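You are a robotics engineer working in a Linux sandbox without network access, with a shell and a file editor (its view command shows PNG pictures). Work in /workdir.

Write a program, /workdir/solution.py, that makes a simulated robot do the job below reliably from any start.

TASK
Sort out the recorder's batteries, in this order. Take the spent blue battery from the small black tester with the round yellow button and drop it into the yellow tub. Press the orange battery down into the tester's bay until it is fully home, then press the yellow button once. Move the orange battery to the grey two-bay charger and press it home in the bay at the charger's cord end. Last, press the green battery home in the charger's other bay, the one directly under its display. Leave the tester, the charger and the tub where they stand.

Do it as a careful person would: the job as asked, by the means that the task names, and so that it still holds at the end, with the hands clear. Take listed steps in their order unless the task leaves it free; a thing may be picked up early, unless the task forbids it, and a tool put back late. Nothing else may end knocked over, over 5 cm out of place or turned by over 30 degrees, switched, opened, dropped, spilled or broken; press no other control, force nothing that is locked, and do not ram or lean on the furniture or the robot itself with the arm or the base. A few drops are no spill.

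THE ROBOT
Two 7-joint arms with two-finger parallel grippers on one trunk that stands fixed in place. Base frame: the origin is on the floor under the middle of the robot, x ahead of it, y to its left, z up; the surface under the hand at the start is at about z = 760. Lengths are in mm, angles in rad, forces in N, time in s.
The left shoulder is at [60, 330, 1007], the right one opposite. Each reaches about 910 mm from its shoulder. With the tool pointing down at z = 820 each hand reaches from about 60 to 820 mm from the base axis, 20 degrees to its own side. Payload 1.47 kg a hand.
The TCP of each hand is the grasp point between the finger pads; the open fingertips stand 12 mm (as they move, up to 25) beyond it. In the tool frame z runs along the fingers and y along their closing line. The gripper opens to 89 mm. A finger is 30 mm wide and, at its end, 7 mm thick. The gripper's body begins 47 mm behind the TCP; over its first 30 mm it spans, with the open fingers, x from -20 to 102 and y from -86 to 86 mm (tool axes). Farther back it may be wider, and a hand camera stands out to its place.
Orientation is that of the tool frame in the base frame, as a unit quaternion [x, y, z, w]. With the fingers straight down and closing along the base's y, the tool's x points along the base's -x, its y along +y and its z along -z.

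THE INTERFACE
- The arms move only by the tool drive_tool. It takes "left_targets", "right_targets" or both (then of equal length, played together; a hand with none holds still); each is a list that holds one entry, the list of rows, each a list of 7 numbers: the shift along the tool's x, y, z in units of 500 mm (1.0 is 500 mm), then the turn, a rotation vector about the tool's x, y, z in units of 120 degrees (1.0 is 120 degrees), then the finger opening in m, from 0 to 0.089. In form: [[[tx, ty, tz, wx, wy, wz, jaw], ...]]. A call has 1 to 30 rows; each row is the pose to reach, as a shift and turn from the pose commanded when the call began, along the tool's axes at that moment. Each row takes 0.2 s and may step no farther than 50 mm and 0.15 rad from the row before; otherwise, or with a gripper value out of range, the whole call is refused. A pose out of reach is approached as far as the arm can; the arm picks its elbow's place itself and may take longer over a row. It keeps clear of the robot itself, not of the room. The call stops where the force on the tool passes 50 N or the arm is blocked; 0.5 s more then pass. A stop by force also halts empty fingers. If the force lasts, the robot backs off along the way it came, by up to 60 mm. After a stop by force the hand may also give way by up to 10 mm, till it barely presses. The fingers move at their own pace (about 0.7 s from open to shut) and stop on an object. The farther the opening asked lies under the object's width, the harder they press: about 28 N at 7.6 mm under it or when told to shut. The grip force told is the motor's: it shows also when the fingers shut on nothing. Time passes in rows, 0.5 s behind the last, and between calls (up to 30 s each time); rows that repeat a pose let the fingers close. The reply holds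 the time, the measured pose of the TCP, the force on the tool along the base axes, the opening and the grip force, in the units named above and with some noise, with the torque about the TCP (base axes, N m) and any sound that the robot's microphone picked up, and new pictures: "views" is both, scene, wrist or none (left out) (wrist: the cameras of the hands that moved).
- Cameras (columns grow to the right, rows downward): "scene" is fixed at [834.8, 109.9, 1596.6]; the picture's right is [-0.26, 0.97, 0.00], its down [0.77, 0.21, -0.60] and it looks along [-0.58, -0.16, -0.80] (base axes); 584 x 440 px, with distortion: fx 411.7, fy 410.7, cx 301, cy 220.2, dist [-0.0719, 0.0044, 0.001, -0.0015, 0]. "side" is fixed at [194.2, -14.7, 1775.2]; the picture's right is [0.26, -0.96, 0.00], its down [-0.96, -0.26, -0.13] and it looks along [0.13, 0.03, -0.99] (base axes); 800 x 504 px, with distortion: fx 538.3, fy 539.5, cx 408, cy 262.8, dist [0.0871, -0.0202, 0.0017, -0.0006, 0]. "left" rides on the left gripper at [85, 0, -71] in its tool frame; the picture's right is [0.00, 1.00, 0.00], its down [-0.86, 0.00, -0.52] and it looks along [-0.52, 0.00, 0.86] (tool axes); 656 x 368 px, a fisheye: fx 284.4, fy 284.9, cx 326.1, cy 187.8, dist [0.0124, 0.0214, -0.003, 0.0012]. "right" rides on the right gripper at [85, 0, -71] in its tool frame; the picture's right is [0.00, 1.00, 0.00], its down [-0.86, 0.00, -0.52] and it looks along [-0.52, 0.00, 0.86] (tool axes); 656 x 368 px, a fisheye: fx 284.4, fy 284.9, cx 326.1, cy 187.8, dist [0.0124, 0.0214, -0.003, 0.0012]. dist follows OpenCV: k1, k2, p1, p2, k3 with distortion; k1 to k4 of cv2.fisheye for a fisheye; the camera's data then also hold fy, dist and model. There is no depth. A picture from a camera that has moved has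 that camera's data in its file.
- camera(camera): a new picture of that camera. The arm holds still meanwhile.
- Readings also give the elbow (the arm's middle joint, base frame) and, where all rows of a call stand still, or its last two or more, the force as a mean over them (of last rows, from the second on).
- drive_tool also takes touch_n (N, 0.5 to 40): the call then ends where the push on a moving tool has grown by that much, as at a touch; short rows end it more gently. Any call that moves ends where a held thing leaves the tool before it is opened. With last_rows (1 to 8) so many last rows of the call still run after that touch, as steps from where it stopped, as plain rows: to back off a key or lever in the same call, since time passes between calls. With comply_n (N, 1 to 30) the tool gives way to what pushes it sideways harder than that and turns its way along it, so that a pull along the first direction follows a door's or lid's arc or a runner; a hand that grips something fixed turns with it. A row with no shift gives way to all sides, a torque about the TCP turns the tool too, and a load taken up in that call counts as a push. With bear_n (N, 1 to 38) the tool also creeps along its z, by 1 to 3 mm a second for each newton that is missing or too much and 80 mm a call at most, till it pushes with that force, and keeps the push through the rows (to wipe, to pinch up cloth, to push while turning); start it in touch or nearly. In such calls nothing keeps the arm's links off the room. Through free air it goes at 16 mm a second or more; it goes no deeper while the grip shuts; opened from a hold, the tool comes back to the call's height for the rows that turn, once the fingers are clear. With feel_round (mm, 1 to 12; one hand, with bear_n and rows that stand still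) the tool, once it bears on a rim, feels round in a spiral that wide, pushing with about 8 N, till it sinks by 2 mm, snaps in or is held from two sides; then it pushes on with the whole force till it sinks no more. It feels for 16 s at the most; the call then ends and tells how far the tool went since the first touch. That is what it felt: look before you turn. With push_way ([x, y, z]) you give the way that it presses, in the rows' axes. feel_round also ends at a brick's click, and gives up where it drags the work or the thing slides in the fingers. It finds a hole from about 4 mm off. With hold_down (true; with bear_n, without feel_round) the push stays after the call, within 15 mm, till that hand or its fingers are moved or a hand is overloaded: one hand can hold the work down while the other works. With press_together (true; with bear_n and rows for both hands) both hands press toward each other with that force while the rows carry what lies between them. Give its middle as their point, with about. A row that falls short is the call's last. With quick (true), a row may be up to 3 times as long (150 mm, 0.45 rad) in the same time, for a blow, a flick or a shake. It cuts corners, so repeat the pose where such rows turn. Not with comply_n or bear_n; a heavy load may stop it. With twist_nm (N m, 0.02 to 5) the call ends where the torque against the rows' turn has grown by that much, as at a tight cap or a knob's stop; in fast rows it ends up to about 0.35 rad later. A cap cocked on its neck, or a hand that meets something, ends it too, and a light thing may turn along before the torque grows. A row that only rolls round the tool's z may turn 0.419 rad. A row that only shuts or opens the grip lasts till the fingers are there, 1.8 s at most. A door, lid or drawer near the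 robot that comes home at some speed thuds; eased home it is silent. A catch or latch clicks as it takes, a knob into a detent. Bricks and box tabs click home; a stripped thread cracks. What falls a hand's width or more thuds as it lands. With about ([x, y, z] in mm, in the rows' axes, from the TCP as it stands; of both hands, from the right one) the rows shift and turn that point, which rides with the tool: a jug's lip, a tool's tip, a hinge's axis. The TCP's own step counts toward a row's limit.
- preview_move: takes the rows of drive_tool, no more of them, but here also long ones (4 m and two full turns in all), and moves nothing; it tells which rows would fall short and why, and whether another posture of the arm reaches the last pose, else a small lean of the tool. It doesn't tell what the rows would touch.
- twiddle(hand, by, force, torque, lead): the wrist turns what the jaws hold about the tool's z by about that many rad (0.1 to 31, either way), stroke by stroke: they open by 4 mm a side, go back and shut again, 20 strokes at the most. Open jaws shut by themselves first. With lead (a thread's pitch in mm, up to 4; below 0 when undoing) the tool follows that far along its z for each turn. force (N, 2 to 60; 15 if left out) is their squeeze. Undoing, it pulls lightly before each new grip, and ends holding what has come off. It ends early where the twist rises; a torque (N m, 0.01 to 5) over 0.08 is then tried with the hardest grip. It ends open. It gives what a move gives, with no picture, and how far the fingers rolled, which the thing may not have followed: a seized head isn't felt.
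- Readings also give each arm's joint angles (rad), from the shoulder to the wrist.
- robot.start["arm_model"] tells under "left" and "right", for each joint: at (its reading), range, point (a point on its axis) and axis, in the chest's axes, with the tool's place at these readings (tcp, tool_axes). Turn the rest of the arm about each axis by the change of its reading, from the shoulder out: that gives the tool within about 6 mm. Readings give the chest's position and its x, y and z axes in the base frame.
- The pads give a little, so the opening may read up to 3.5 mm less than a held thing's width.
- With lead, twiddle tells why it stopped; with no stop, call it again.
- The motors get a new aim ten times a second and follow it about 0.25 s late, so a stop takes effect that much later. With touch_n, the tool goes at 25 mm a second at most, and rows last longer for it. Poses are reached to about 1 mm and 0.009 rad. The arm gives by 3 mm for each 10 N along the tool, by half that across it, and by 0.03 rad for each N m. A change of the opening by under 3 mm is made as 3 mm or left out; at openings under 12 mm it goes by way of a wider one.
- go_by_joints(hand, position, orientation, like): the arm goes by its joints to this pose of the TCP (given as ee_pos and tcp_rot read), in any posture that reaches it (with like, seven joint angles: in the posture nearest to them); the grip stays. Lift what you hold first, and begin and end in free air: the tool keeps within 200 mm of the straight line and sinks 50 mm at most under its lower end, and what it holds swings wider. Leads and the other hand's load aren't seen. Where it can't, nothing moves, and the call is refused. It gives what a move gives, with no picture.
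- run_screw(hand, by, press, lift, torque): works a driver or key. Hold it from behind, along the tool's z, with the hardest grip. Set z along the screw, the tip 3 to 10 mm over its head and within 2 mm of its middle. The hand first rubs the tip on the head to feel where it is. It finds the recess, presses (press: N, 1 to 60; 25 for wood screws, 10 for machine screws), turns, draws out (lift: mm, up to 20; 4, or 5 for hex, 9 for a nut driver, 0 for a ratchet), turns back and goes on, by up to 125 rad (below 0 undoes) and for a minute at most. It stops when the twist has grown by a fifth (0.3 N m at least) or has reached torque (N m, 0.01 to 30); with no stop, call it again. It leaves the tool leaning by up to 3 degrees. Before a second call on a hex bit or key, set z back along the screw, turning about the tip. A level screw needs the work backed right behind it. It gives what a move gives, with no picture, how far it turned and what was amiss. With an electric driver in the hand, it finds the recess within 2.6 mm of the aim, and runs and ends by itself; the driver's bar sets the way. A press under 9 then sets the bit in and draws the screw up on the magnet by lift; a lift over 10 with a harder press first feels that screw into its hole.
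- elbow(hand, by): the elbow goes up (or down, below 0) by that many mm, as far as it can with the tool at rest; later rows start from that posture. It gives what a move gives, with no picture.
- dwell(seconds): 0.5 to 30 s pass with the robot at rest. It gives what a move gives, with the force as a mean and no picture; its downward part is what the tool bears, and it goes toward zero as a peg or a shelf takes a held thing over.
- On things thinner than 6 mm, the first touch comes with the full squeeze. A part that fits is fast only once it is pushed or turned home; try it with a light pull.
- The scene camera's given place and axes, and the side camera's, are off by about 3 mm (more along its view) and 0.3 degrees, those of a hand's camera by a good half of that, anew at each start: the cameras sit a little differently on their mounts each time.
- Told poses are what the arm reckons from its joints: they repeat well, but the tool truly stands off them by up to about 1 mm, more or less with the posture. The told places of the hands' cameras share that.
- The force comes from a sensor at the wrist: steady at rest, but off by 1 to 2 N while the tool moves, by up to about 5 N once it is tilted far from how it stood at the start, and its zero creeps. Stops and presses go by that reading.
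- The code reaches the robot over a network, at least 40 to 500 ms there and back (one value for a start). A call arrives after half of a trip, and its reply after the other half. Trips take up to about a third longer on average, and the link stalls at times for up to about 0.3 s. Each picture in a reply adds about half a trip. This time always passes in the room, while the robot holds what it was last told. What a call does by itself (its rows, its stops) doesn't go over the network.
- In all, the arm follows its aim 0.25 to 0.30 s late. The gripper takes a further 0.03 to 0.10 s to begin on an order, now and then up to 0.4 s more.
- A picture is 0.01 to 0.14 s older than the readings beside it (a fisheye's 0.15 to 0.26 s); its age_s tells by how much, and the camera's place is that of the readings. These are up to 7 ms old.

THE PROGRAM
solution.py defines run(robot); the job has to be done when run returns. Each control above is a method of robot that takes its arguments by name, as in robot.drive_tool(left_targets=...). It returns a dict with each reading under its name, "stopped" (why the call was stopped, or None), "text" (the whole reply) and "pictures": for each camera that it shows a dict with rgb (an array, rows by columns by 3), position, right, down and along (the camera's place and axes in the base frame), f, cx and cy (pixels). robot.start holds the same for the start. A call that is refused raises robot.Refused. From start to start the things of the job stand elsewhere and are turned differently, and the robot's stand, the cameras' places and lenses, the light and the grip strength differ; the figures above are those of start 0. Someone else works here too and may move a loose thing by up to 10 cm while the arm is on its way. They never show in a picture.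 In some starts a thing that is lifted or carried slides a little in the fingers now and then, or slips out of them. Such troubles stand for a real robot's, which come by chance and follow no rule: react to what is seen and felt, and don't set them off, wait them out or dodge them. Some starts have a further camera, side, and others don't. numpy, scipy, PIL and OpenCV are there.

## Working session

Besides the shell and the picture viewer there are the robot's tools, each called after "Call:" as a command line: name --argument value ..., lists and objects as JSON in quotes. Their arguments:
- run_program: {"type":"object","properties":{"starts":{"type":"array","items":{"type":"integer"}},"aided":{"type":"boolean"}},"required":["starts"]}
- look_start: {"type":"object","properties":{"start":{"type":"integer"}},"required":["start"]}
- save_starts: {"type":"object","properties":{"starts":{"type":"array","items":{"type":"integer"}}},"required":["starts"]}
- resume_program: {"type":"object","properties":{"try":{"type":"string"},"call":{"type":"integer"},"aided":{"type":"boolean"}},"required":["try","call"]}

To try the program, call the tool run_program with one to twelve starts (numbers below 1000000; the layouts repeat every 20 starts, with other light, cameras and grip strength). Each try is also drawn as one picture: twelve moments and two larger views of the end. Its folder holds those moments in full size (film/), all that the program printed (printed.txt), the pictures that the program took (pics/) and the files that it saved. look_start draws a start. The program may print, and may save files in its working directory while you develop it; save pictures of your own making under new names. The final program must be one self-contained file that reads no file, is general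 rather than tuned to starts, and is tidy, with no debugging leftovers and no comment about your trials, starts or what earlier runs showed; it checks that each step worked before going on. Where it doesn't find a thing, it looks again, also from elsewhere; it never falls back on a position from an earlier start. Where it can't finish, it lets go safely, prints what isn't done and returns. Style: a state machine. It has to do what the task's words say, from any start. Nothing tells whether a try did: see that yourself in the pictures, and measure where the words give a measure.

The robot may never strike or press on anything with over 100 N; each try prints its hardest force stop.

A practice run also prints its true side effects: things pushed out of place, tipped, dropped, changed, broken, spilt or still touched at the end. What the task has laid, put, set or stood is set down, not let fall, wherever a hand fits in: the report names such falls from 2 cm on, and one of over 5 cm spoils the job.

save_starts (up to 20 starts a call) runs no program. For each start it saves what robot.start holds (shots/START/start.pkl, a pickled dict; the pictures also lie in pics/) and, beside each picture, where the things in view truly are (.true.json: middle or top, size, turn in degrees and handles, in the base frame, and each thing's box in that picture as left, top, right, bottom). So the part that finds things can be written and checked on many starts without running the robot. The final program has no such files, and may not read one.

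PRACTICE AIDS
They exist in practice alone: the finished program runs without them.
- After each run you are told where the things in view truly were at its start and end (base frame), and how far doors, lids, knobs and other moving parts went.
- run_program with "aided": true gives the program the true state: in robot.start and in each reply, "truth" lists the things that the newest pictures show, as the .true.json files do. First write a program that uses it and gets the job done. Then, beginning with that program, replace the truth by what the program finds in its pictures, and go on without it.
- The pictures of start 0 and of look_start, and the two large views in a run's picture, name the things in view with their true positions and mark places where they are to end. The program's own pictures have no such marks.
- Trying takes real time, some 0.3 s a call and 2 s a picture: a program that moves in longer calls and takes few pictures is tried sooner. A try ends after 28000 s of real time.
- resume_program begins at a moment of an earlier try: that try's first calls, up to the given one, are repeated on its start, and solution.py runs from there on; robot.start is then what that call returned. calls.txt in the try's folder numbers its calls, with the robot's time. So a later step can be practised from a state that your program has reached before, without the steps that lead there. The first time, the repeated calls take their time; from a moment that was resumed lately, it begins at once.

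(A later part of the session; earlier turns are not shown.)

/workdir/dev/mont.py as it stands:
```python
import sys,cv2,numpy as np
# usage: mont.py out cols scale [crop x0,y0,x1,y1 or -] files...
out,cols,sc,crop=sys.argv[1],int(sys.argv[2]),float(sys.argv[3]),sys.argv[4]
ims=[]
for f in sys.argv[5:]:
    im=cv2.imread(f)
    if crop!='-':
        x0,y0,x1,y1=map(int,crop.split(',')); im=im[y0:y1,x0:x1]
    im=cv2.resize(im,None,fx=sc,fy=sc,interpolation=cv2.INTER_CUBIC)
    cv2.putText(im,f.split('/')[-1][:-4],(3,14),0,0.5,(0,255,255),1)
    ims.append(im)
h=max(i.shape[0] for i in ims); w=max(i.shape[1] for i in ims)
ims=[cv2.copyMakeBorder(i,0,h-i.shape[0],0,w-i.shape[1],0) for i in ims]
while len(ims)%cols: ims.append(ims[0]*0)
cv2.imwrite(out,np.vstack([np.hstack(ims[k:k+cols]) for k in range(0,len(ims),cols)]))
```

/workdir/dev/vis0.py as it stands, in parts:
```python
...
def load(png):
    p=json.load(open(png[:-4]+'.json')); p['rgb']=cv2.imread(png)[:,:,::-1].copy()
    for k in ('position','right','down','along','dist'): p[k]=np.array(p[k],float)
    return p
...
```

View /workdir/v/a.png

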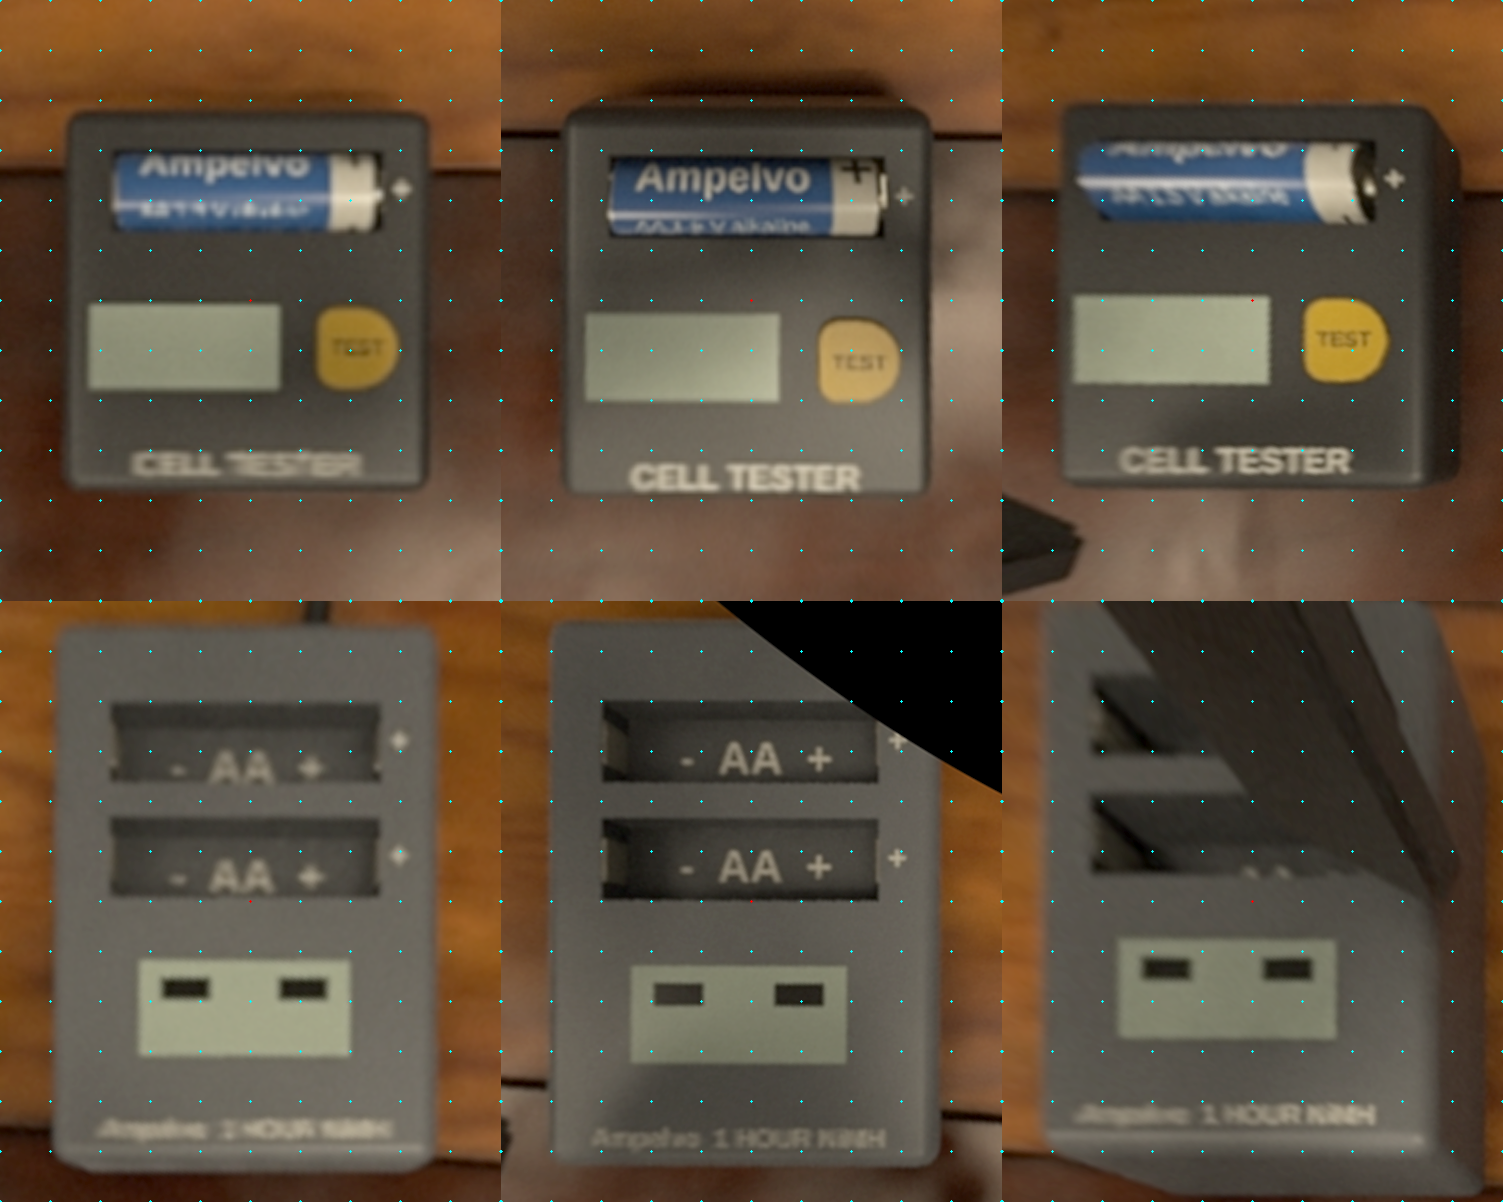

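```bash
cd /workdir; cat > dev/lib1.py <<'E'
import numpy as np, cv2, pickle
from scipy.spatial.transform import Rotation as Rot

def down(yaw_deg, lean_deg=0.0):
    base = np.diag([-1.0, 1.0, -1.0])
    return Rot.from_euler('z', yaw_deg, degrees=True).as_matrix() @ base @ Rot.from_euler('y', lean_deg, degrees=True).as_matrix()
def ext(w):
    return 12 + np.sqrt(55.0**2 - (35.465 - (88.8 - w)/2)**2) - 42.04

class Arm:
    def __init__(s, robot, side):
        s.r = robot; s.side = side; s.take(robot.start); s.jaw = s.width; s.sync()
    def take(s, rep):
        s.rep = rep
        s.pos = np.array(rep[s.side+'_ee_pos'], float)
        s.rot = Rot.from_quat(rep[s.side+'_tcp_rot']).as_matrix()
        s.force = np.array(rep[s.side+'_force'], float)
        s.width = rep[s.side+'_width']; s.grip = rep[s.side+'_grasp_force']
    def sync(s):
        s.cp = s.pos.copy(); s.cr = s.rot.copy()
    def row(s, p, R, jaw):
        d = s.cr.T @ (p - s.cp) / 500
        w = Rot.from_matrix(s.cr.T @ R).as_rotvec() / np.radians(120)
        return [*map(float, d), *map(float, w), float(np.clip(jaw/1000, 0, 0.089))]
    def log(s, tag, p=None):
        rep = s.rep
        e = Rot.from_matrix(s.rot @ s.cr.T).as_rotvec()
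        print(f"[{rep['clock']:.1f}] {tag} {s.side} cmd {np.round(s.cp if p is None else p,1)} at {s.pos} er {np.round(e,3)} F {s.force} T {rep[s.side+'_wrist_torque']} w {s.width} g {s.grip} stop {rep['stopped']}", [l for l in rep['text'].split('\n') if not l.startswith(('left','right_','right joints','chest','clock'))])
    def go(s, p=None, R=None, jaw=None, step=40, turn=0.14, hold=0, tag='', **kw):
        p = s.cp.copy() if p is None else np.array(p, float); R = s.cr.copy() if R is None else R
        if jaw is not None: s.jaw = jaw
        rv = Rot.from_matrix(s.cr.T @ R).as_rotvec()
        n = int(max(1, np.ceil(np.linalg.norm(p - s.cp)/step), np.ceil(np.linalg.norm(rv)/turn)))
        poses = [(s.cp + (p - s.cp)*k/n, s.cr @ Rot.from_rotvec(rv*k/n).as_matrix()) for k in range(1, n+1)] + [(p, R)]*hold
        while poses:
            ch, poses = poses[:24], poses[24:]
            if len(poses) <= 4: ch, poses = ch + poses, []
            rep = s.r.drive_tool(**{s.side+'_targets': [[s.row(a, b, s.jaw) for a, b in ch]]}, **kw)
            s.take(rep)
            if rep['stopped'] or 'out of reach' in rep['text'] or 'bear_n' in kw:
                s.sync(); break
            s.cp, s.cr = ch[-1][0].copy(), ch[-1][1].copy()
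        s.log(tag, p)
        return rep
    def rel(s, d, **kw):
        return s.go(s.cp + np.array(d, float), **kw)
    def joints(s, p, R, like=None):
        kw = {} if like is None else dict(like=list(like))
        rep = s.r.go_by_joints(hand=s.side, position=[float(x) for x in p], orientation=[float(x) for x in Rot.from_matrix(R).as_quat()], **kw)
        s.take(rep); s.cp = np.array(p, float); s.cr = R.copy(); s.log('joints'); print(rep[s.side+'_joint angles'])
    def dwell(s, t, tag='dwell'):
        s.take(s.r.dwell(seconds=t)); s.log(tag)
    def pic(s, cam=None):
        cam = cam or s.side
        rep = s.r.camera(camera=cam)
        s.seen = rep.get('truth')
        return rep['pictures'][cam]
    def show(s, *names):
        for t in s.seen or []:
            if any(n in t['name'] for n in names): print('     ', {k: v for k, v in t.items() if k not in ('box','size','handles','moves','axis')})
def truth(rep, name):
    return [t for t in rep['truth'] if t['name'] == name]
E
cat > dev/e2.py <<'E'
def run(robot):
    R = Arm(robot, 'right'); L = Arm(robot, 'left')
    tb = np.array(truth(robot.start, 'tester bay')[0]['top'])
    x, y = tb[:2]
    L.go([330, 330, 1100])
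    L.go([x, y+250, 1000], down(-90))
    L.go([x, y+210, 850], down(-90, -25))
    R.go([x+15, y-80, 850], down(0), jaw=0); R.dwell(1); R.dwell(2)
    R.go([x+15, y-80, 795])
    R.go([x+15, y-80, 780], step=1, touch_n=3, tag='table'); R.dwell(1)
    R.rel([0,0,45])
    R.go([x+36, y-10, 815]); 
    R.go([x+36, y-10, 798], step=1, touch_n=3, tag='tester top'); R.dwell(1); L.pic()
    R.rel([0,0,20])
    R.go([x, y, 820]); 
    R.go([x, y, 798], step=1, touch_n=3, tag='battery top'); R.dwell(1); L.pic()
    R.rel([0,0,20])
    R.go([x, y, 820], jaw=58, hold=4); R.pic()
    R.go([x, y, 795], step=1, touch_n=3, tag='top, open 58'); R.dwell(1); L.pic(); R.pic()
    R.rel([0,0,1.5])
    R.go(jaw=0, tag='shut'); R.dwell(1); L.pic(); R.pic(); R.show('alkaline', 'tester')
    for k in range(8):
        R.rel([0,0,2], hold=2, tag='lift')
    L.pic(); R.pic(); R.show('alkaline', 'tester')
    R.rel([0,0,30], hold=2, tag='lift')
    L.pic(); R.pic(); R.show('alkaline', 'tester')
E
cat dev/lib1.py dev/e2.py > solution.py
```

```text
(no output)
```

Call:
run_program --starts '[0]' --aided true

```text
start 0: the program ran to its end; ended at 68 s after 44 calls; force stops 0; side effects: cell is still touched; picture: runs/003_start0/film.png
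truly, at the start (base frame, mm): alkaline battery middle [519.0, -90.0, 779.0], turned 90.0 degrees; used battery tub middle [295.0, -41.0, 803.0], turned 96.0 degrees; rechargeable battery middle [438.0, -125.0, 767.0], turned 150.0 degrees; tester bay top [519.0, -90.0, 771.0], turned 90.0 degrees; test key middle [549.0, -69.0, 781.0], slid to -0.0 (shut 0.0, open 1.0); rear charger bay top [437.0, 48.0, 777.0], turned 94.0 degrees; rechargeable battery middle [585.0, 117.0, 767.0], turned -24.0 degrees; front charger bay top [459.0, 50.0, 777.0], turned 94.0 degrees; battery charger plug middle [287.0, 112.0, 828.0], turned 90.0 degrees; card backup drive plug middle [287.0, 208.0, 828.0], turned 90.0 degrees; battery charger cord middle [344.0, 81.0, 768.0]; card backup drive cord middle [350.0, 232.0, 768.0]; battery charger middle [465.0, 50.0, 773.0], turned 94.0 degrees; copy key middle [504.0, 248.0, 792.0], slid to -0.0 (shut 0.0, open 1.0); card backup drive middle [480.0, 250.0, 776.0], turned 85.0 degrees; headphones middle [371.0, -250.0, 800.0], turned 90.0 degrees
truly, at the end (base frame, mm): alkaline battery middle [519.0, -90.0, 824.0], turned 90.0 degrees; used battery tub middle [295.0, -41.0, 803.0], turned 96.0 degrees; rechargeable battery middle [438.0, -125.0, 767.0], turned 150.0 degrees; tester bay top [519.0, -91.0, 771.0], turned 90.0 degrees; test key middle [550.0, -70.0, 781.0], slid to -0.0 (shut 0.0, open 1.0); rear charger bay top [437.0, 48.0, 777.0], turned 94.0 degrees; rechargeable battery middle [585.0, 117.0, 767.0], turned -24.0 degrees; front charger bay top [459.0, 50.0, 777.0], turned 94.0 degrees; battery tester middle [540.0, -91.0, 770.0], turned 90.0 degrees; battery charger middle [465.0, 50.0, 773.0], turned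 94.0 degrees; headphones middle [371.0, -250.0, 800.0], turned 90.0 degrees; copy key middle [504.0, 248.0, 792.0], slid to -0.0 (shut 0.0, open 1.0); card backup drive middle [480.0, 250.0, 776.0], turned 85.0 degrees; battery charger cord middle [344.0, 81.0, 768.0]; card backup drive plug middle [287.0, 208.0, 828.0], turned 90.0 degrees; battery charger plug middle [287.0, 112.0, 828.0], turned 90.0 degrees
truly, parts that move: test key slides from 0 (shut) to 1 (open) mm: -0 at the start, -0 to -0 on the way, -0 at the end; copy key slides from 0 (shut) to 1 (open) mm: -0 at the start, -0 to -0 on the way, -0 at the end
 803.7] at [519.3 -90.4 803.9] er [0. 0. 0.] F [0.  0.3 1. ] T [-0.05, 0.02, 0.01] w 50.3 g 28.1 stop None []
[52.3] dwell right cmd [519.6 -90.3 803.7] at [519.3 -90.4 803.9] er [0. 0. 0.] F [0.3 0.1 0.9] T [-0.03, 0.06, 0.0] w 50.3 g 27.7 stop None []
      {'name': 'alkaline battery', 'centre': [520.0, -90.0, 779.0], 'yaw': 90.0, 'tilt': 11, 'foot_top_z': [770.0, 787.0]}
      {'name': 'tester bay', 'top': [519.0, -91.0, 771.0], 'yaw': 90.0}
      {'name': 'battery tester', 'centre': [540.0, -91.0, 770.0], 'yaw': 90.0, 'tilt': 0, 'foot_top_z': [760.0, 781.0]}
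[54.5] lift right cmd [519.6 -90.3 805.7] at [519.3 -90.4 805.9] er [0. 0. 0.] F [0.3 0.4 0. ] T [-0.07, 0.04, 0.0] w 50.3 g 28.0 stop None []
[55.9] lift right cmd [519.6 -90.3 807.7] at [519.5 -90.3 808. ] er [0. 0. 0.] F [ 0.3  0.6 -0.1] T [-0.11, 0.05, 0.0] w 50.3 g 27.6 stop None []
[57.3] lift right cmd [519.6 -90.3 809.7] at [519.2 -90.3 809.8] er [0. 0. 0.] F [0.1 0.4 0.3] T [-0.07, 0.02, 0.0] w 50.3 g 27.3 stop None []
[58.8] lift right cmd [519.6 -90.3 811.7] at [519.2 -90.5 811.6] er [0. 0. 0.] F [ 0.3  0.7 -0.1] T [-0.11, 0.06, 0.0] w 50.3 g 27.2 stop None []
[60.2] lift right cmd [519.6 -90.3 813.7] at [519.4 -90.5 813.3] er [0. 0. 0.] F [ 0.5  0.4 -0.1] T [-0.07, 0.07, 0.0] w 50.3 g 28.1 stop None []
[61.6] lift right cmd [519.6 -90.3 815.7] at [519.2 -90.3 815.3] er [0. 0. 0.] F [0.2 0.4 0. ] T [-0.08, 0.04, 0.01] w 50.3 g 28.0 stop None []
[63.0] lift right cmd [519.6 -90.3 817.7] at [519.1 -90.5 817.4] er [0. 0. 0.] F [0.4 0.5 0. ] T [-0.1, 0.07, 0.01] w 50.3 g 27.8 stop None []
[64.4] lift right cmd [519.6 -90.3 819.7] at [519.  -90.3 819.2] er [0. 0. 0.] F [0.1 0.3 0.1] T [-0.06, 0.03, 0.0] w 50.3 g 27.7 stop None []
      {'name': 'alkaline battery', 'centre': [519.0, -90.0, 794.0], 'yaw': 90.0, 'tilt': 11, 'foot_top_z': [785.0, 802.0]}
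      {'name': 'tester bay', 'top': [519.0, -91.0, 771.0], 'yaw': 90.0}
      {'name': 'battery tester', 'centre': [540.0, -91.0, 770.0], 'yaw': 90.0, 'tilt': 0, 'foot_top_z': [760.0, 781.0]}
[66.6] lift right cmd [519.6 -90.3 849.7] at [519.2 -90.3 850. ] er [0. 0. 0.] F [ 0.2  0.3 -0.2] T [-0.06, 0.05, 0.01] w 50.3 g 27.5 stop None []
      {'name': 'alkaline battery', 'centre': [519.0, -90.0, 824.0], 'yaw': 90.0, 'tilt': 11, 'foot_top_z': [816.0, 833.0]}
      {'name': 'tester bay', 'top': [519.0, -91.0, 771.0], 'yaw': 90.0}
      {'name': 'battery tester', 'centre': [540.0, -91.0, 770.0], 'yaw': 90.0, 'tilt': 0, 'foot_top_z': [760.0, 781.0]}
```

```bash
cd /workdir; head -24 runs/003_start0/printed.txt | cut -c1-330; P=runs/003_start0/pics; ls $P/*.png | tail -n +5; python3 dev/mont.py v/a.png 3 1.6 150,60,500,368 $(ls $P/*.png | tail -n +6)
```

```text
[2.5]  left cmd [ 330.  330. 1100.] at [ 330.8  329.3 1100.3] er [0. 0. 0.] F [ 0.   0.  -0.2] T [0.0, 0.0, 0.01] w 88.8 g 0.1 stop None []
[6.1]  left cmd [ 519.  160. 1000.] at [ 477.4  197.7 1022.8] er [0. 0. 0.] F [ 0.1  0.2 -0.1] T [-0.03, 0.01, 0.02] w 88.8 g 0.1 stop None []
[7.2]  left cmd [519. 120. 850.] at [ 478.2  194.1 1016.2] er [0. 0. 0.] F [ 0.  -0.2 -0.1] T [0.04, -0.01, 0.02] w 88.8 g 0.0 stop None []
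[9.9]  right cmd [ 534. -170.  850.] at [ 534.  -170.1  850.2] er [-0.004  0.006  0.002] F [ 0.4  0.5 -0.2] T [-0.07, 0.06, 0.01] w 0.0 g 21.7 stop None []
[11.7] dwell right cmd [ 534. -170.  850.] at [ 534.  -170.   850.3] er [-0.004  0.004  0.002] F [0.3 0.  0. ] T [-0.01, 0.04, 0.01] w 0.0 g 21.6 stop None []
[14.5] dwell right cmd [ 534. -170.  850.] at [ 534.  -170.   850.4] er [-0.004  0.004  0.002] F [ 0.2  0.1 -0.1] T [-0.02, 0.02, 0.01] w 0.0 g 21.6 stop None []
[15.7]  right cmd [ 534. -170.  795.] at [ 534.  -169.2  795.2] er [-0.004  0.002  0.002] F [0.1 0.1 0.2] T [-0.03, 0.01, 0.01] w 0.0 g 21.2 stop None []
[19.1] table right cmd [ 534. -170.  780.] at [ 533.8 -169.8  784.3] er [0. 0. 0.] F [ 0.2 -0.2  0.5] T [0.03, 0.02, 0.02] w 0.0 g 21.6 stop stopped in row 13 (right hand): the force on the tool changed by as much as was asked; the commanded pose now lies on the row's line, as far along as the tool got ["stopped in row 13 (right
[20.8] dwell right cmd [ 533.8 -169.8  784.3] at [ 533.9 -169.7  784.3] er [-0.    -0.    -0.002] F [0.3 0.1 0.3] T [-0.02, 0.04, 0.02] w 0.0 g 22.0 stop None []
[22.0]  right cmd [ 533.8 -169.8  829.3] at [ 533.2 -170.2  829.4] er [-0.002 -0.002  0.   ] F [0.1 0.3 0.4] T [-0.05, 0.03, 0.01] w 0.0 g 21.6 stop None []
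[23.2]  right cmd [ 555. -100.  815.] at [555.6 -99.6 815.1] er [-0.002 -0.    -0.002] F [0.6 0.1 0.5] T [-0.02, 0.06, 0.01] w 0.0 g 21.6 stop None []
[26.7] tester top right cmd [ 555. -100.  798.] at [555.6 -99.7 805.1] er [0. 0. 0.] F [-0.1  0.2  0.9] T [-0.04, 0.02, 0.01] w 0.0 g 21.5 stop stopped in row 13 (right hand): the force on the tool changed by as much as was asked; the commanded pose now lies on the row's line, as far along as the tool got ["stopped in row 13 (ri
[28.4] dwell right cmd [555.6 -99.7 805.1] at [555.7 -99.7 805.1] er [0. 0. 0.] F [0.3 0.3 0.4] T [-0.05, 0.06, 0.01] w 0.0 g 21.9 stop None []
[29.9]  right cmd [555.6 -99.7 825.1] at [554.8 -99.8 824.6] er [-0.002  0.     0.002] F [ 0.   0.3 -0.1] T [-0.07, 0.0, 0.0] w 0.0 g 22.3 stop None []
[31.0]  right cmd [519. -90. 820.] at [518.5 -90.6 819.7] er [ 0.    -0.002  0.002] F [0.  0.3 0.4] T [-0.04, 0.01, 0.01] w 0.0 g 22.1 stop None []
[34.6] battery top right cmd [519. -90. 798.] at [518.7 -89.9 809.6] er [0. 0. 0.] F [0.2 0.3 0.4] T [-0.03, 0.01, 0.0] w 0.0 g 21.4 stop stopped in row 14 (right hand): the force on the tool changed by as much as was asked; the commanded pose now lies on the row's line, as far along as the tool got ["stopped in row 14 (right ha
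[36.4] dwell right cmd [518.7 -89.9 809.6] at [518.8 -90.  809.6] er [-0.     0.002 -0.002] F [ 0.2  0.1 -0.1] T [-0.02, 0.03, 0.0] w 0.0 g 21.5 stop None []
[37.8]  right cmd [518.7 -89.9 829.6] at [518.5 -90.2 829.1] er [-0.    -0.    -0.002] F [-0.1  0.3  0.2] T [-0.05, -0.01, 0.0] w 0.0 g 21.5 stop None []
[39.6]  right cmd [519. -90. 820.] at [519.2 -90.1 819.4] er [-0.    -0.    -0.002] F [-0.1  0.2 -0.2] T [-0.04, -0.02, 0.01] w 58.1 g 0.0 stop None []
[44.8] top, open 58 right cmd [519. -90. 795.] at [519.6 -90.3 802.2] er [0. 0. 0.] F [-0.1  0.1  0.4] T [-0.03, -0.01, 0.0] w 58.1 g 0.1 stop stopped in row 20 (right hand): the force on the tool changed by as much as was asked; the commanded pose now lies on the row's line, as far along as the tool got ["stopped in row 20 (rig
[46.5] dwell right cmd [519.6 -90.3 802.2] at [519.6 -90.3 802.2] er [0. 0. 0.] F [ 0.2 -0.1  0.1] T [0.0, 0.02, 0.01] w 58.1 g 0.1 stop None []
[48.4]  right cmd [519.6 -90.3 803.7] at [519.5 -90.2 803.4] er [0. 0. 0.] F [0.3 0.3 0.2] T [-0.05, 0.04, 0.01] w 58.1 g 0.1 stop None []
[50.5] shut right cmd [519.6 -90.3 803.7] at [519.3 -90.4 803.9] er [0. 0. 0.] F [0.  0.3 1. ] T [-0.05, 0.02, 0.01] w 50.3 g 28.1 stop None []
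[52.3] dwell right cmd [519.6 -90.3 803.7] at [519.3 -90.4 803.9] er [0. 0. 0.] F [0.3 0.1 0.9] T [-0.03, 0.06, 0.0] w 50.3 g 27.7 stop None []
runs/003_start0/pics/018_left.png
runs/003_start0/pics/024_left.png
runs/003_start0/pics/028_right.png
runs/003_start0/pics/032_left.png
runs/003_start0/pics/033_right.png
runs/003_start0/pics/038_left.png
runs/003_start0/pics/039_right.png
runs/003_start0/pics/050_left.png
runs/003_start0/pics/051_right.png
runs/003_start0/pics/054_left.png
runs/003_start0/pics/055_right.png
```

View /workdir/v/a.png

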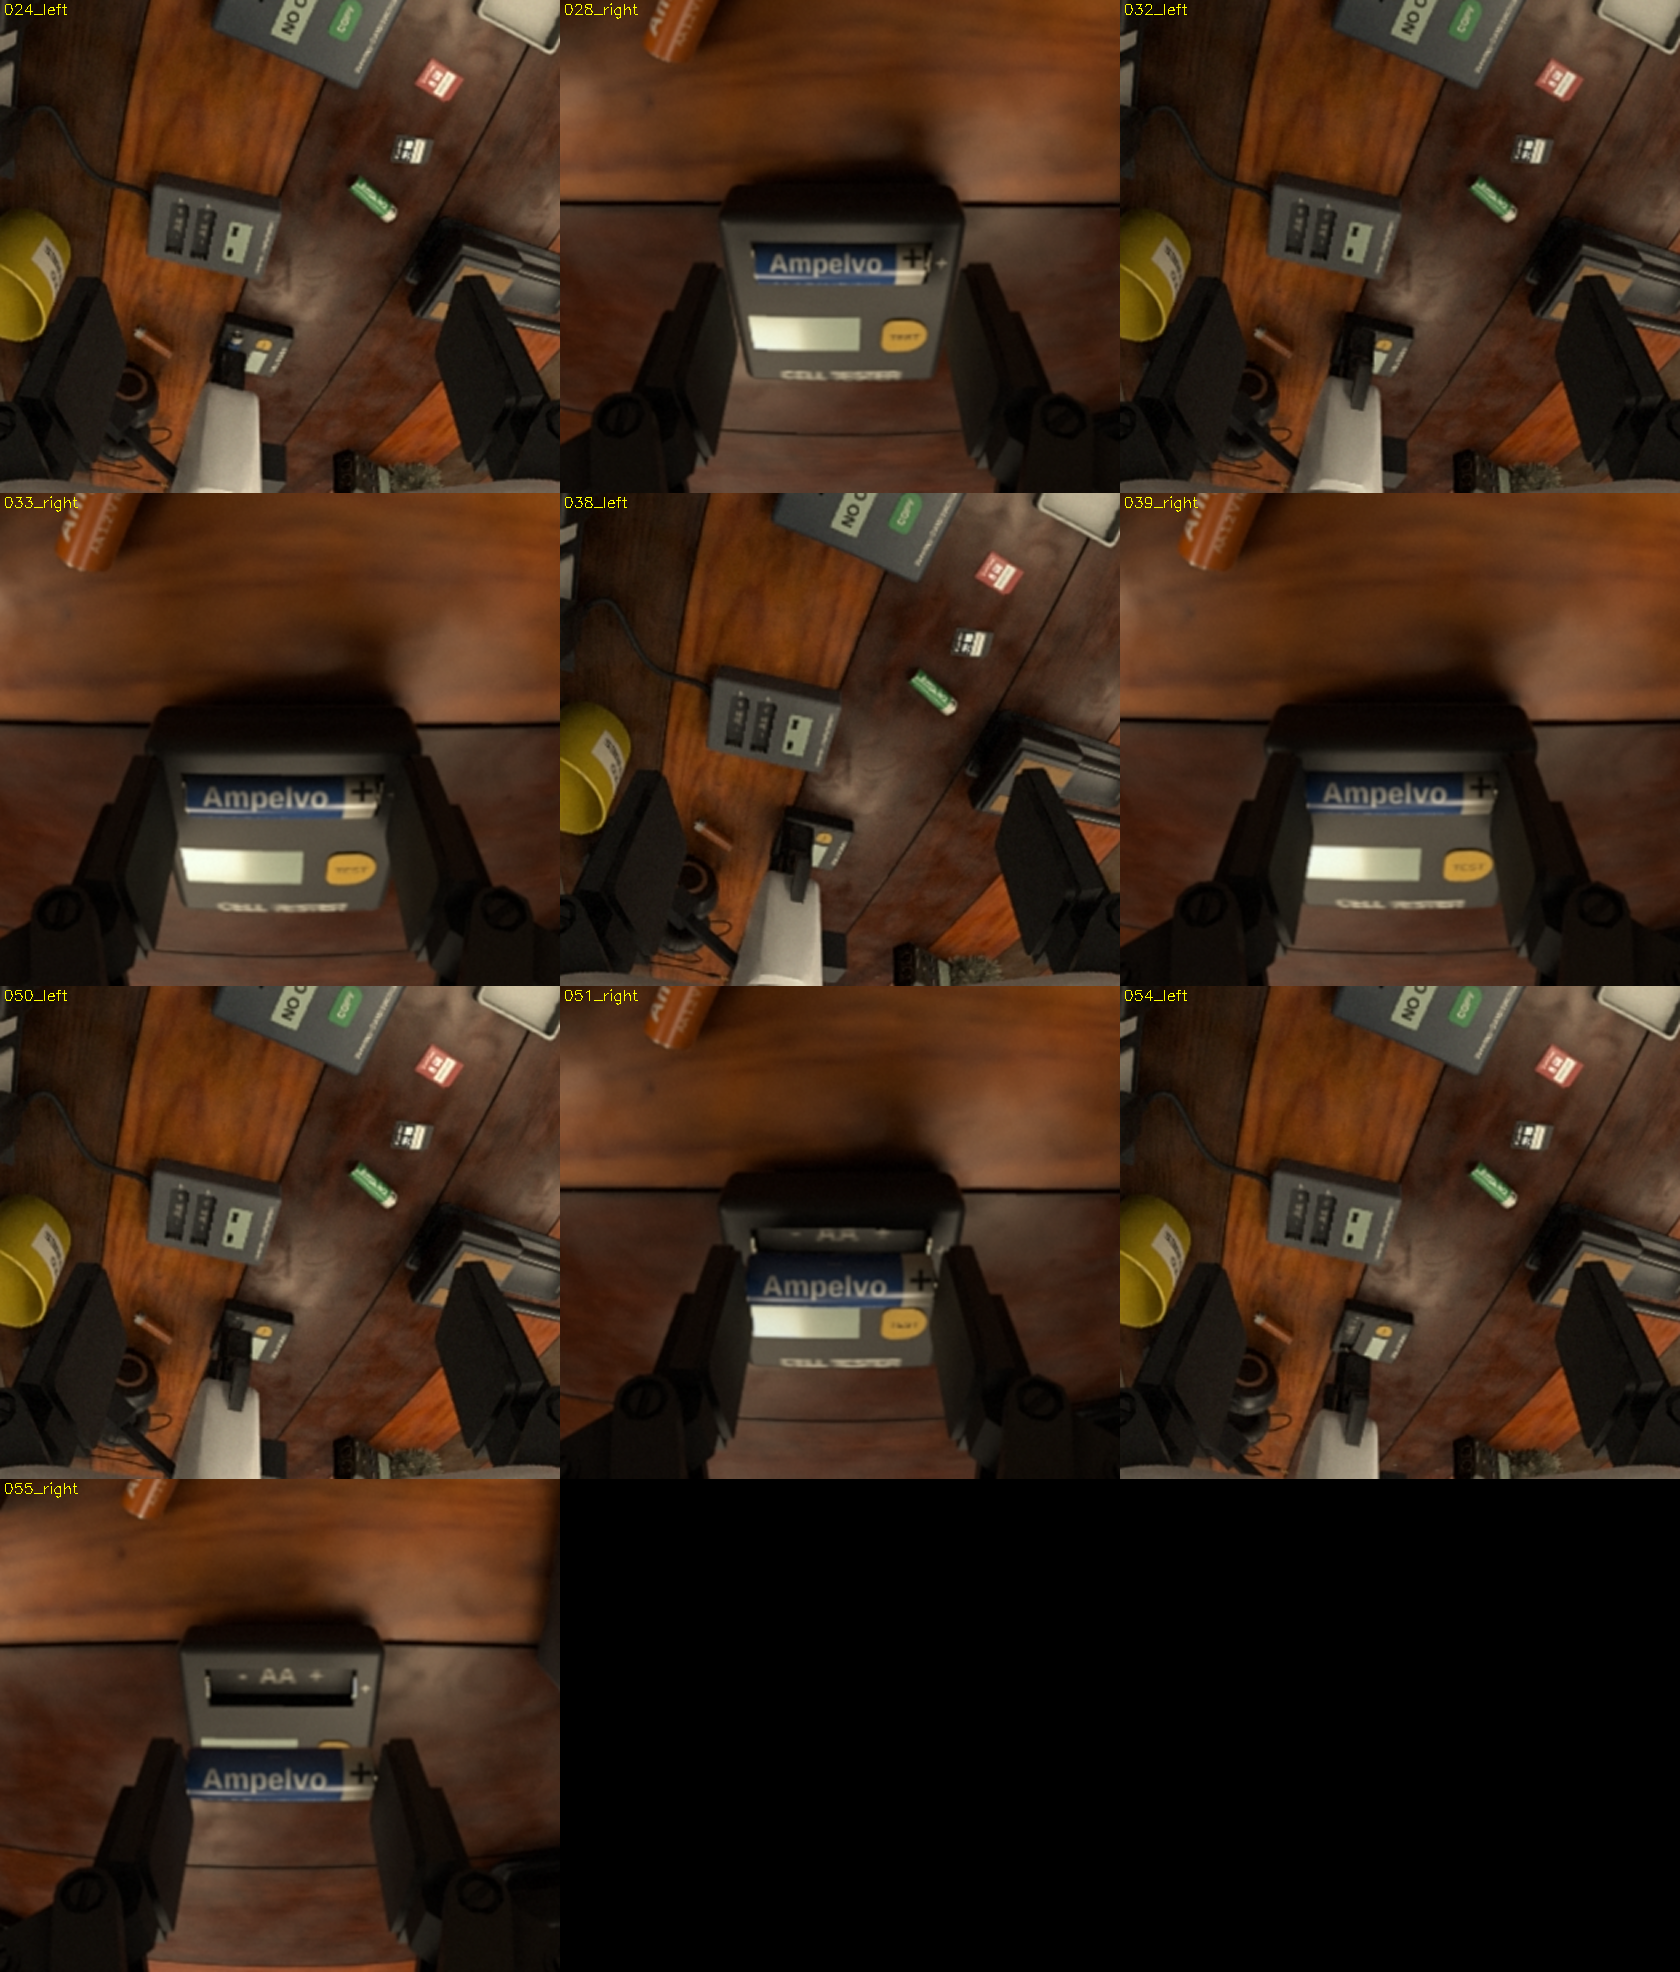

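```bash
cd /workdir; cat > dev/kin.py <<'E'
class Kin:
    def __init__(s, start, side):
        m = start['arm_model'][side]
        s.at = np.array(m['at']); s.lo, s.hi = np.array(m['range']).T
        C = np.array(start['chest axes']).T; o = np.array(start['chest position'])
        s.pt = np.array(m['point']) @ C.T + o
        s.ax = np.array(m['axis']) @ C.T; s.ax /= np.linalg.norm(s.ax, axis=1)[:, None]
        s.tcp = C @ np.array(m['tcp']) + o
        s.R0 = Rot.from_matrix(C @ np.array(m['tool_axes']).T).as_matrix()
    def fk(s, q):
        R = np.eye(3); t = np.zeros(3); ax = []; pt = []
        for a, p, E in zip(s.ax, s.pt, Rot.from_rotvec(s.ax*(q - s.at)[:, None]).as_matrix()):
            ax.append(R @ a); pt.append(R @ p + t)
            t = t + R @ (p - E @ p); R = R @ E
        P = R @ s.tcp + t; ax = np.array(ax); pt = np.array(pt)
        return P, R @ s.R0, np.vstack([np.cross(ax, P - pt).T/300, ax.T]), pt
    def ik(s, p, R, q, q3=0.0):
        q = np.array(q, float)
        for _ in range(60):
            P, Q, J, _p = s.fk(q)
            e = np.r_[(p - P)/300, Rot.from_matrix(R @ Q.T).as_rotvec(), q3 - q[2]]
            if np.abs(e).max() < 1e-3: return q
            J = np.vstack([J, np.eye(7)[2]])
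            d = np.linalg.solve(J.T @ J + 1e-4*np.eye(7), J.T @ e)
            q = q + d*min(1, 0.4/np.abs(d).max())
        return None
E
cat > /tmp/t.py <<'E'
exec(open('dev/lib1.py').read()); exec(open('dev/kin.py').read())
st=pickle.load(open('shots/0/start.pkl','rb'))
np.set_printoptions(precision=2,suppress=True,linewidth=150)
for side in ('right','left'):
    K=Kin(st,side)
    for p in ([519,-90,800],[437,48,800],[300,-100,830],[569,-190,800],[718,120,790],[701,217,790],[590,230,790],[780,200,790],[350,-250,790],[500,0,1000]):
        for q3 in (0,-0.4):
            q=K.ik(np.array(p,float),down(180),[0.6,0.3,0,1.8,0,1.2,0],q3)
            print(side,p,q3,q, None if q is None else K.fk(q)[3][3])
E
python3 /tmp/t.py
```

```text
right [519, -90, 800] 0 [ 0.48  0.39 -0.    2.04 -0.    0.7   0.48] [ 202.62 -255.46 1257.47]
right [519, -90, 800] -0.4 [ 0.86  0.43 -0.4   2.04  0.25  0.72  0.31] [ 182.84 -217.69 1253.85]
right [437, 48, 800] 0 [ 0.79  0.44 -0.    1.97 -0.    0.73  0.79] [ 181.19 -208.55 1250.3 ]
right [437, 48, 800] -0.4 [ 1.16  0.47 -0.4   1.97  0.26  0.75  0.61] [ 148.98 -176.44 1246.03]
right [300, -100, 830] 0 [ 0.76 -0.21  0.    2.71 -0.    0.64  0.76] [  52.13 -337.63 1304.53]
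right [300, -100, 830] -0.4 [ 1.15 -0.23 -0.4   2.71 -0.15  0.65  0.88] [  70.41 -356.71 1303.35]
right [569, -190, 800] 0 [ 0.27  0.42  0.    2.   -0.    0.72  0.27] [ 221.59 -285.58 1253.07]
right [569, -190, 800] -0.4 [ 0.65  0.45 -0.4   1.99  0.26  0.74  0.09] [ 209.77 -242.75 1249.05]
right [718, 120, 790] 0 None None
right [718, 120, 790] -0.4 None None
right [701, 217, 790] 0 None None
right [701, 217, 790] -0.4 None None
right [590, 230, 790] 0 None None
right [590, 230, 790] -0.4 None None
right [780, 200, 790] 0 None None
right [780, 200, 790] -0.4 None None
right [350, -250, 790] 0 [ 0.27 -0.18 -0.    2.85 -0.    0.48  0.27] [  57.88 -330.64 1304.72]
right [350, -250, 790] -0.4 [ 0.63 -0.2  -0.4   2.84 -0.16  0.49  0.39] [  63.79 -352.63 1303.85]
right [500, 0, 1000] 0 [ 0.64  0.25 -0.    1.63 -0.    1.26  0.64] [ 159.34 -255.54 1277.6 ]
right [500, 0, 1000] -0.4 [ 0.99  0.27 -0.4   1.63  0.11  1.27  0.57] [ 145.87 -236.68 1276.36]
left [519, -90, 800] 0 [ 0.74  0.7  -0.    1.54 -0.    0.9   0.74] [ 228.87  175.51 1197.46]
left [519, -90, 800] -0.4 [ 1.05  0.74 -0.4   1.53  0.33  0.94  0.55] [ 194.17  137.26 1190.05]
left [437, 48, 800] 0 [ 0.64  0.27 -0.    2.23 -0.    0.64  0.64] [ 162.9   253.03 1275.63]
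left [437, 48, 800] -0.4 [ 1.04  0.29 -0.4   2.23  0.19  0.65  0.51] [ 143.69  227.43 1273.74]
left [300, -100, 830] 0 [ 1.06  0.26 -0.    2.13 -0.    0.74  1.06] [ 122.1   218.77 1276.16]
left [300, -100, 830] -0.4 [ 1.45  0.29 -0.4   2.13  0.16  0.75  0.95] [  95.96  204.05 1274.43]
left [569, -190, 800] 0 None None
left [569, -190, 800] -0.4 None None
left [718, 120, 790] 0 [ 0.31  0.99  0.    1.05 -0.    1.1   0.31] [ 321.29  246.6  1122.82]
left [718, 120, 790] -0.4 [ 0.52  1.03 -0.4   1.04  0.38  1.14  0.15] [ 309.61  209.16 1115.33]
left [701, 217, 790] 0 [ 0.17  0.82  0.    1.36 -0.    0.96  0.17] [ 305.9   286.64 1169.2 ]
left [701, 217, 790] -0.4 [ 0.45  0.86 -0.4   1.35  0.36  1.   -0.02] [ 297.35  237.43 1161.1 ]
left [590, 230, 790] 0 [ 0.19  0.47  0.    1.95 -0.    0.72  0.19] [ 236.82  296.6  1244.25]
left [590, 230, 790] -0.4 [ 0.56  0.51 -0.4   1.95  0.29  0.74 -0.01] [ 227.83  249.09 1239.28]
left [780, 200, 790] 0 None None
left [780, 200, 790] -0.4 None None
left [350, -250, 790] 0 [ 1.11  0.81  0.    1.38 -0.    0.95  1.11] [ 171.    108.01 1171.48]
left [350, -250, 790] -0.4 [ 1.39  0.85 -0.4   1.37  0.36  0.99  0.91] [ 126.01   85.49 1163.56]
left [500, 0, 1000] 0 [ 0.64  0.25 -0.    1.63 -0.    1.26  0.64] [ 159.39  255.46 1277.63]
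left [500, 0, 1000] -0.4 [ 0.99  0.27 -0.4   1.63  0.11  1.27  0.57] [ 145.92  236.59 1276.39]
```

```bash
cd /workdir; cat >> dev/lib1.py <<'E'
def yaw_of(R):
    return np.degrees(np.arctan2(R[1,1], R[0,1])) - 90
def travel(A, K, p, yaw, lean=0, **kw):
    q0 = np.array(A.rep[A.side+'_joint angles'])
    y0 = yaw_of(A.cr)
    q = K.ik(np.array(p, float), down(yaw, lean), q0, q0[2])
    sgn = -1 if A.side == 'right' else 1
    q7 = (q[6] + np.pi) % (2*np.pi) - np.pi
    d = (yaw - y0 + 180) % 360 - 180
    d = min((d-360, d, d+360), key=lambda d: abs(q0[6] + sgn*np.radians(d) - q7))
    n = int(abs(d)//120) + 1; p0 = A.cp.copy()
    for k in range(1, n+1):
        A.go(p0 + (np.array(p)-p0)*k/n, down(y0 + d*k/n, lean*k/n), **kw)
    print('   q', A.rep[A.side+'_joint angles'])
E
cat > dev/e3.py <<'E'
def run(robot):
    R = Arm(robot, 'right'); L = Arm(robot, 'left'); K = Kin(robot.start, 'right')
    tb = np.array(truth(robot.start, 'tester bay')[0]['top'])
    tub = truth(robot.start, 'used battery tub')[0]['centre']
    org = truth(robot.start, 'rechargeable battery')[0]
    x, y = tb[:2]
    L.go([330, 330, 1100])
    travel(R, K, [x, y, 900], 0, jaw=60)
    R.go([x, y, 812]); R.go([x, y, 803.5], step=2)
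    R.go(jaw=0, tag='shut')
    R.go([x, y, 900])
    R.go([tub[0], tub[1], 900]); R.pic()
    R.go([tub[0], tub[1], 825], touch_n=3, step=5, tag='into tub'); R.pic(); R.pic('scene')
    R.go(jaw=58, hold=2); R.pic()
    R.go([tub[0], tub[1], 920]); R.pic(); R.show('alk', 'tub')
    c = org['centre']
    travel(R, K, [c[0], c[1], 920], org['yaw']+90, jaw=66)
    R.go([c[0], c[1], 830]); R.pic()
    R.go([c[0], c[1], 765+ext(50)], touch_n=3, step=5); R.pic()
    R.go(jaw=0, tag='shut'); R.pic(); R.show('rech')
    R.rel([0,0,70]); 
    travel(R, K, [x, y, 860], 180); R.pic(); R.show('rech', 'tester')
    R.go([x, y, 815], hold=2); R.pic()
    R.go([x, y, 808], hold=2)
    for k in range(12):
        R.rel([0,0,-1], hold=3, tag='down')
        if R.force[2] > 25: break
    R.pic(); R.show('rech', 'tester')
E
cat dev/lib1.py dev/kin.py dev/e3.py > solution.py
```

```text
(no output)
```

Call:
run_program --starts '[0]' --aided true

```text
start 0: the program ran to its end; ended at 60 s after 42 calls; force stops 1, the hardest at 50 N; side effects: dead cell tub tipped; dead cell tub was pushed out of place; dead cell tub is still touched; picture: runs/004_start0/film.png
truly, at the start (base frame, mm): alkaline battery middle [519.0, -90.0, 779.0], turned 90.0 degrees; used battery tub middle [295.0, -41.0, 803.0], turned 96.0 degrees; rechargeable battery middle [438.0, -125.0, 767.0], turned 150.0 degrees; tester bay top [519.0, -90.0, 771.0], turned 90.0 degrees; test key middle [549.0, -69.0, 781.0], slid to -0.0 (shut 0.0, open 1.0); rear charger bay top [437.0, 48.0, 777.0], turned 94.0 degrees; rechargeable battery middle [585.0, 117.0, 767.0], turned -24.0 degrees; front charger bay top [459.0, 50.0, 777.0], turned 94.0 degrees; battery charger plug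 middle [287.0, 112.0, 828.0], turned 90.0 degrees; card backup drive plug middle [287.0, 208.0, 828.0], turned 90.0 degrees; battery charger cord middle [344.0, 81.0, 768.0]; card backup drive cord middle [350.0, 232.0, 768.0]; battery charger middle [465.0, 50.0, 773.0], turned 94.0 degrees; copy key middle [504.0, 248.0, 792.0], slid to -0.0 (shut 0.0, open 1.0); card backup drive middle [480.0, 250.0, 776.0], turned 85.0 degrees; headphones middle [371.0, -250.0, 800.0], turned 90.0 degrees
truly, at the end (base frame, mm): alkaline battery middle [439.0, -88.0, 795.0], turned -64.0 degrees; used battery tub middle [467.0, -100.0, 819.0], turned -62.0 degrees; rechargeable battery middle [422.0, -162.0, 767.0], turned 157.0 degrees; tester bay top [522.0, -89.0, 771.0], turned 88.0 degrees; test key middle [552.0, -69.0, 781.0], slid to -0.0 (shut 0.0, open 1.0); rear charger bay top [437.0, 48.0, 777.0], turned 94.0 degrees; rechargeable battery middle [585.0, 117.0, 767.0], turned -24.0 degrees; front charger bay top [459.0, 50.0, 777.0], turned 94.0 degrees; battery tester middle [542.0, -90.0, 771.0], turned 88.0 degrees; battery charger middle [465.0, 50.0, 773.0], turned 94.0 degrees; headphones middle [371.0, -250.0, 800.0], turned 90.0 degrees; battery charger cord middle [344.0, 81.0, 768.0]; memory card middle [599.0, 167.0, 761.0], turned 102.0 degrees; rail mount middle [810.0, 80.0, 792.0], turned 90.0 degrees; card backup drive plug middle [287.0, 208.0, 828.0], turned 90.0 degrees; battery charger plug middle [287.0, 112.0, 828.0], turned 90.0 degrees
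truly, parts that move: test key slides from 0 (shut) to 1 (open) mm: -0 at the start, -0 to -0 on the way, -0 at the end; copy key slides from 0 (shut) to 1 (open) mm: -0 at the start, -0 to -0 on the way, -0 at the end
[520.7 -89.7 811.6] er [ 0.002 -0.     0.002] F [-1.3 -1.1 10.5] T [-0.17, 0.28, 0.05] w 0.0 g 22.5 stop None ['stops so far: 1, the hardest at 50 N']
[45.3] down right cmd [519. -90. 805.] at [520.7 -89.6 811.5] er [ 0.002 -0.     0.002] F [-1.7 -1.5 12.3] T [-0.16, 0.29, 0.06] w 0.0 g 21.9 stop None ['stops so far: 1, the hardest at 50 N']
[46.9] down right cmd [519. -90. 804.] at [520.8 -89.6 811.4] er [0.002 0.002 0.002] F [-2.5 -2.3 14. ] T [-0.13, 0.34, 0.07] w 0.0 g 22.3 stop None ['stops so far: 1, the hardest at 50 N']
[48.5] down right cmd [519. -90. 803.] at [520.8 -89.6 811.3] er [0.002 0.002 0.002] F [-2.3 -2.1 13.7] T [-0.14, 0.34, 0.07] w 0.0 g 22.3 stop None ['stops so far: 1, the hardest at 50 N']
[50.1] down right cmd [519. -90. 802.] at [521.  -89.6 811.2] er [0.002 0.002 0.002] F [-3.3 -2.4 15.9] T [-0.17, 0.38, 0.09] w 0.0 g 21.3 stop None ['stops so far: 1, the hardest at 50 N']
[51.7] down right cmd [519. -90. 801.] at [521.3 -89.5 811.2] er [0.002 0.004 0.002] F [-3.5 -2.8 17.1] T [-0.17, 0.42, 0.09] w 0.0 g 21.5 stop None ['stops so far: 1, the hardest at 50 N']
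[53.3] down right cmd [519. -90. 800.] at [521.3 -89.4 811.1] er [0.002 0.002 0.002] F [-2.8 -2.6 18.6] T [-0.21, 0.48, 0.09] w 0.0 g 22.0 stop None ['stops so far: 1, the hardest at 50 N']
[54.9] down right cmd [519. -90. 799.] at [521.5 -89.4 811. ] er [0.002 0.002 0.002] F [-3.5 -3.1 20.3] T [-0.2, 0.51, 0.11] w 0.0 g 22.0 stop None ['stops so far: 1, the hardest at 50 N']
[56.5] down right cmd [519. -90. 798.] at [521.7 -89.4 810.8] er [0.004 0.004 0.002] F [-4.2 -3.6 22. ] T [-0.2, 0.55, 0.12] w 0.0 g 21.8 stop None ['stops so far: 1, the hardest at 50 N']
[58.1] down right cmd [519. -90. 797.] at [522.1 -89.1 810.6] er [0.004 0.004 0.004] F [-4.8 -3.7 23.9] T [-0.25, 0.58, 0.14] w 0.0 g 22.2 stop None ['stops so far: 1, the hardest at 50 N']
[59.8] down right cmd [519. -90. 796.] at [522.8 -89.1 810.5] er [0.002 0.004 0.004] F [-4.6 -3.6 25.2] T [-0.28, 0.59, 0.14] w 0.0 g 22.0 stop None ['stops so far: 1, the hardest at 50 N']
      {'name': 'rechargeable battery', 'centre': [422.0, -162.0, 767.0], 'yaw': 157.0, 'tilt': 56, 'foot_top_z': [757.0, 777.0]}
      {'name': 'tester bay', 'top': [521.0, -89.0, 771.0], 'yaw': 88.0}
      {'name': 'rechargeable battery', 'centre': [585.0, 117.0, 767.0], 'yaw': -24.0, 'tilt': 0, 'foot_top_z': [760.0, 774.0]}
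      {'name': 'battery tester', 'centre': [542.0, -90.0, 771.0], 'yaw': 88.0, 'tilt': 0, 'foot_top_z': [760.0, 781.0]}
```

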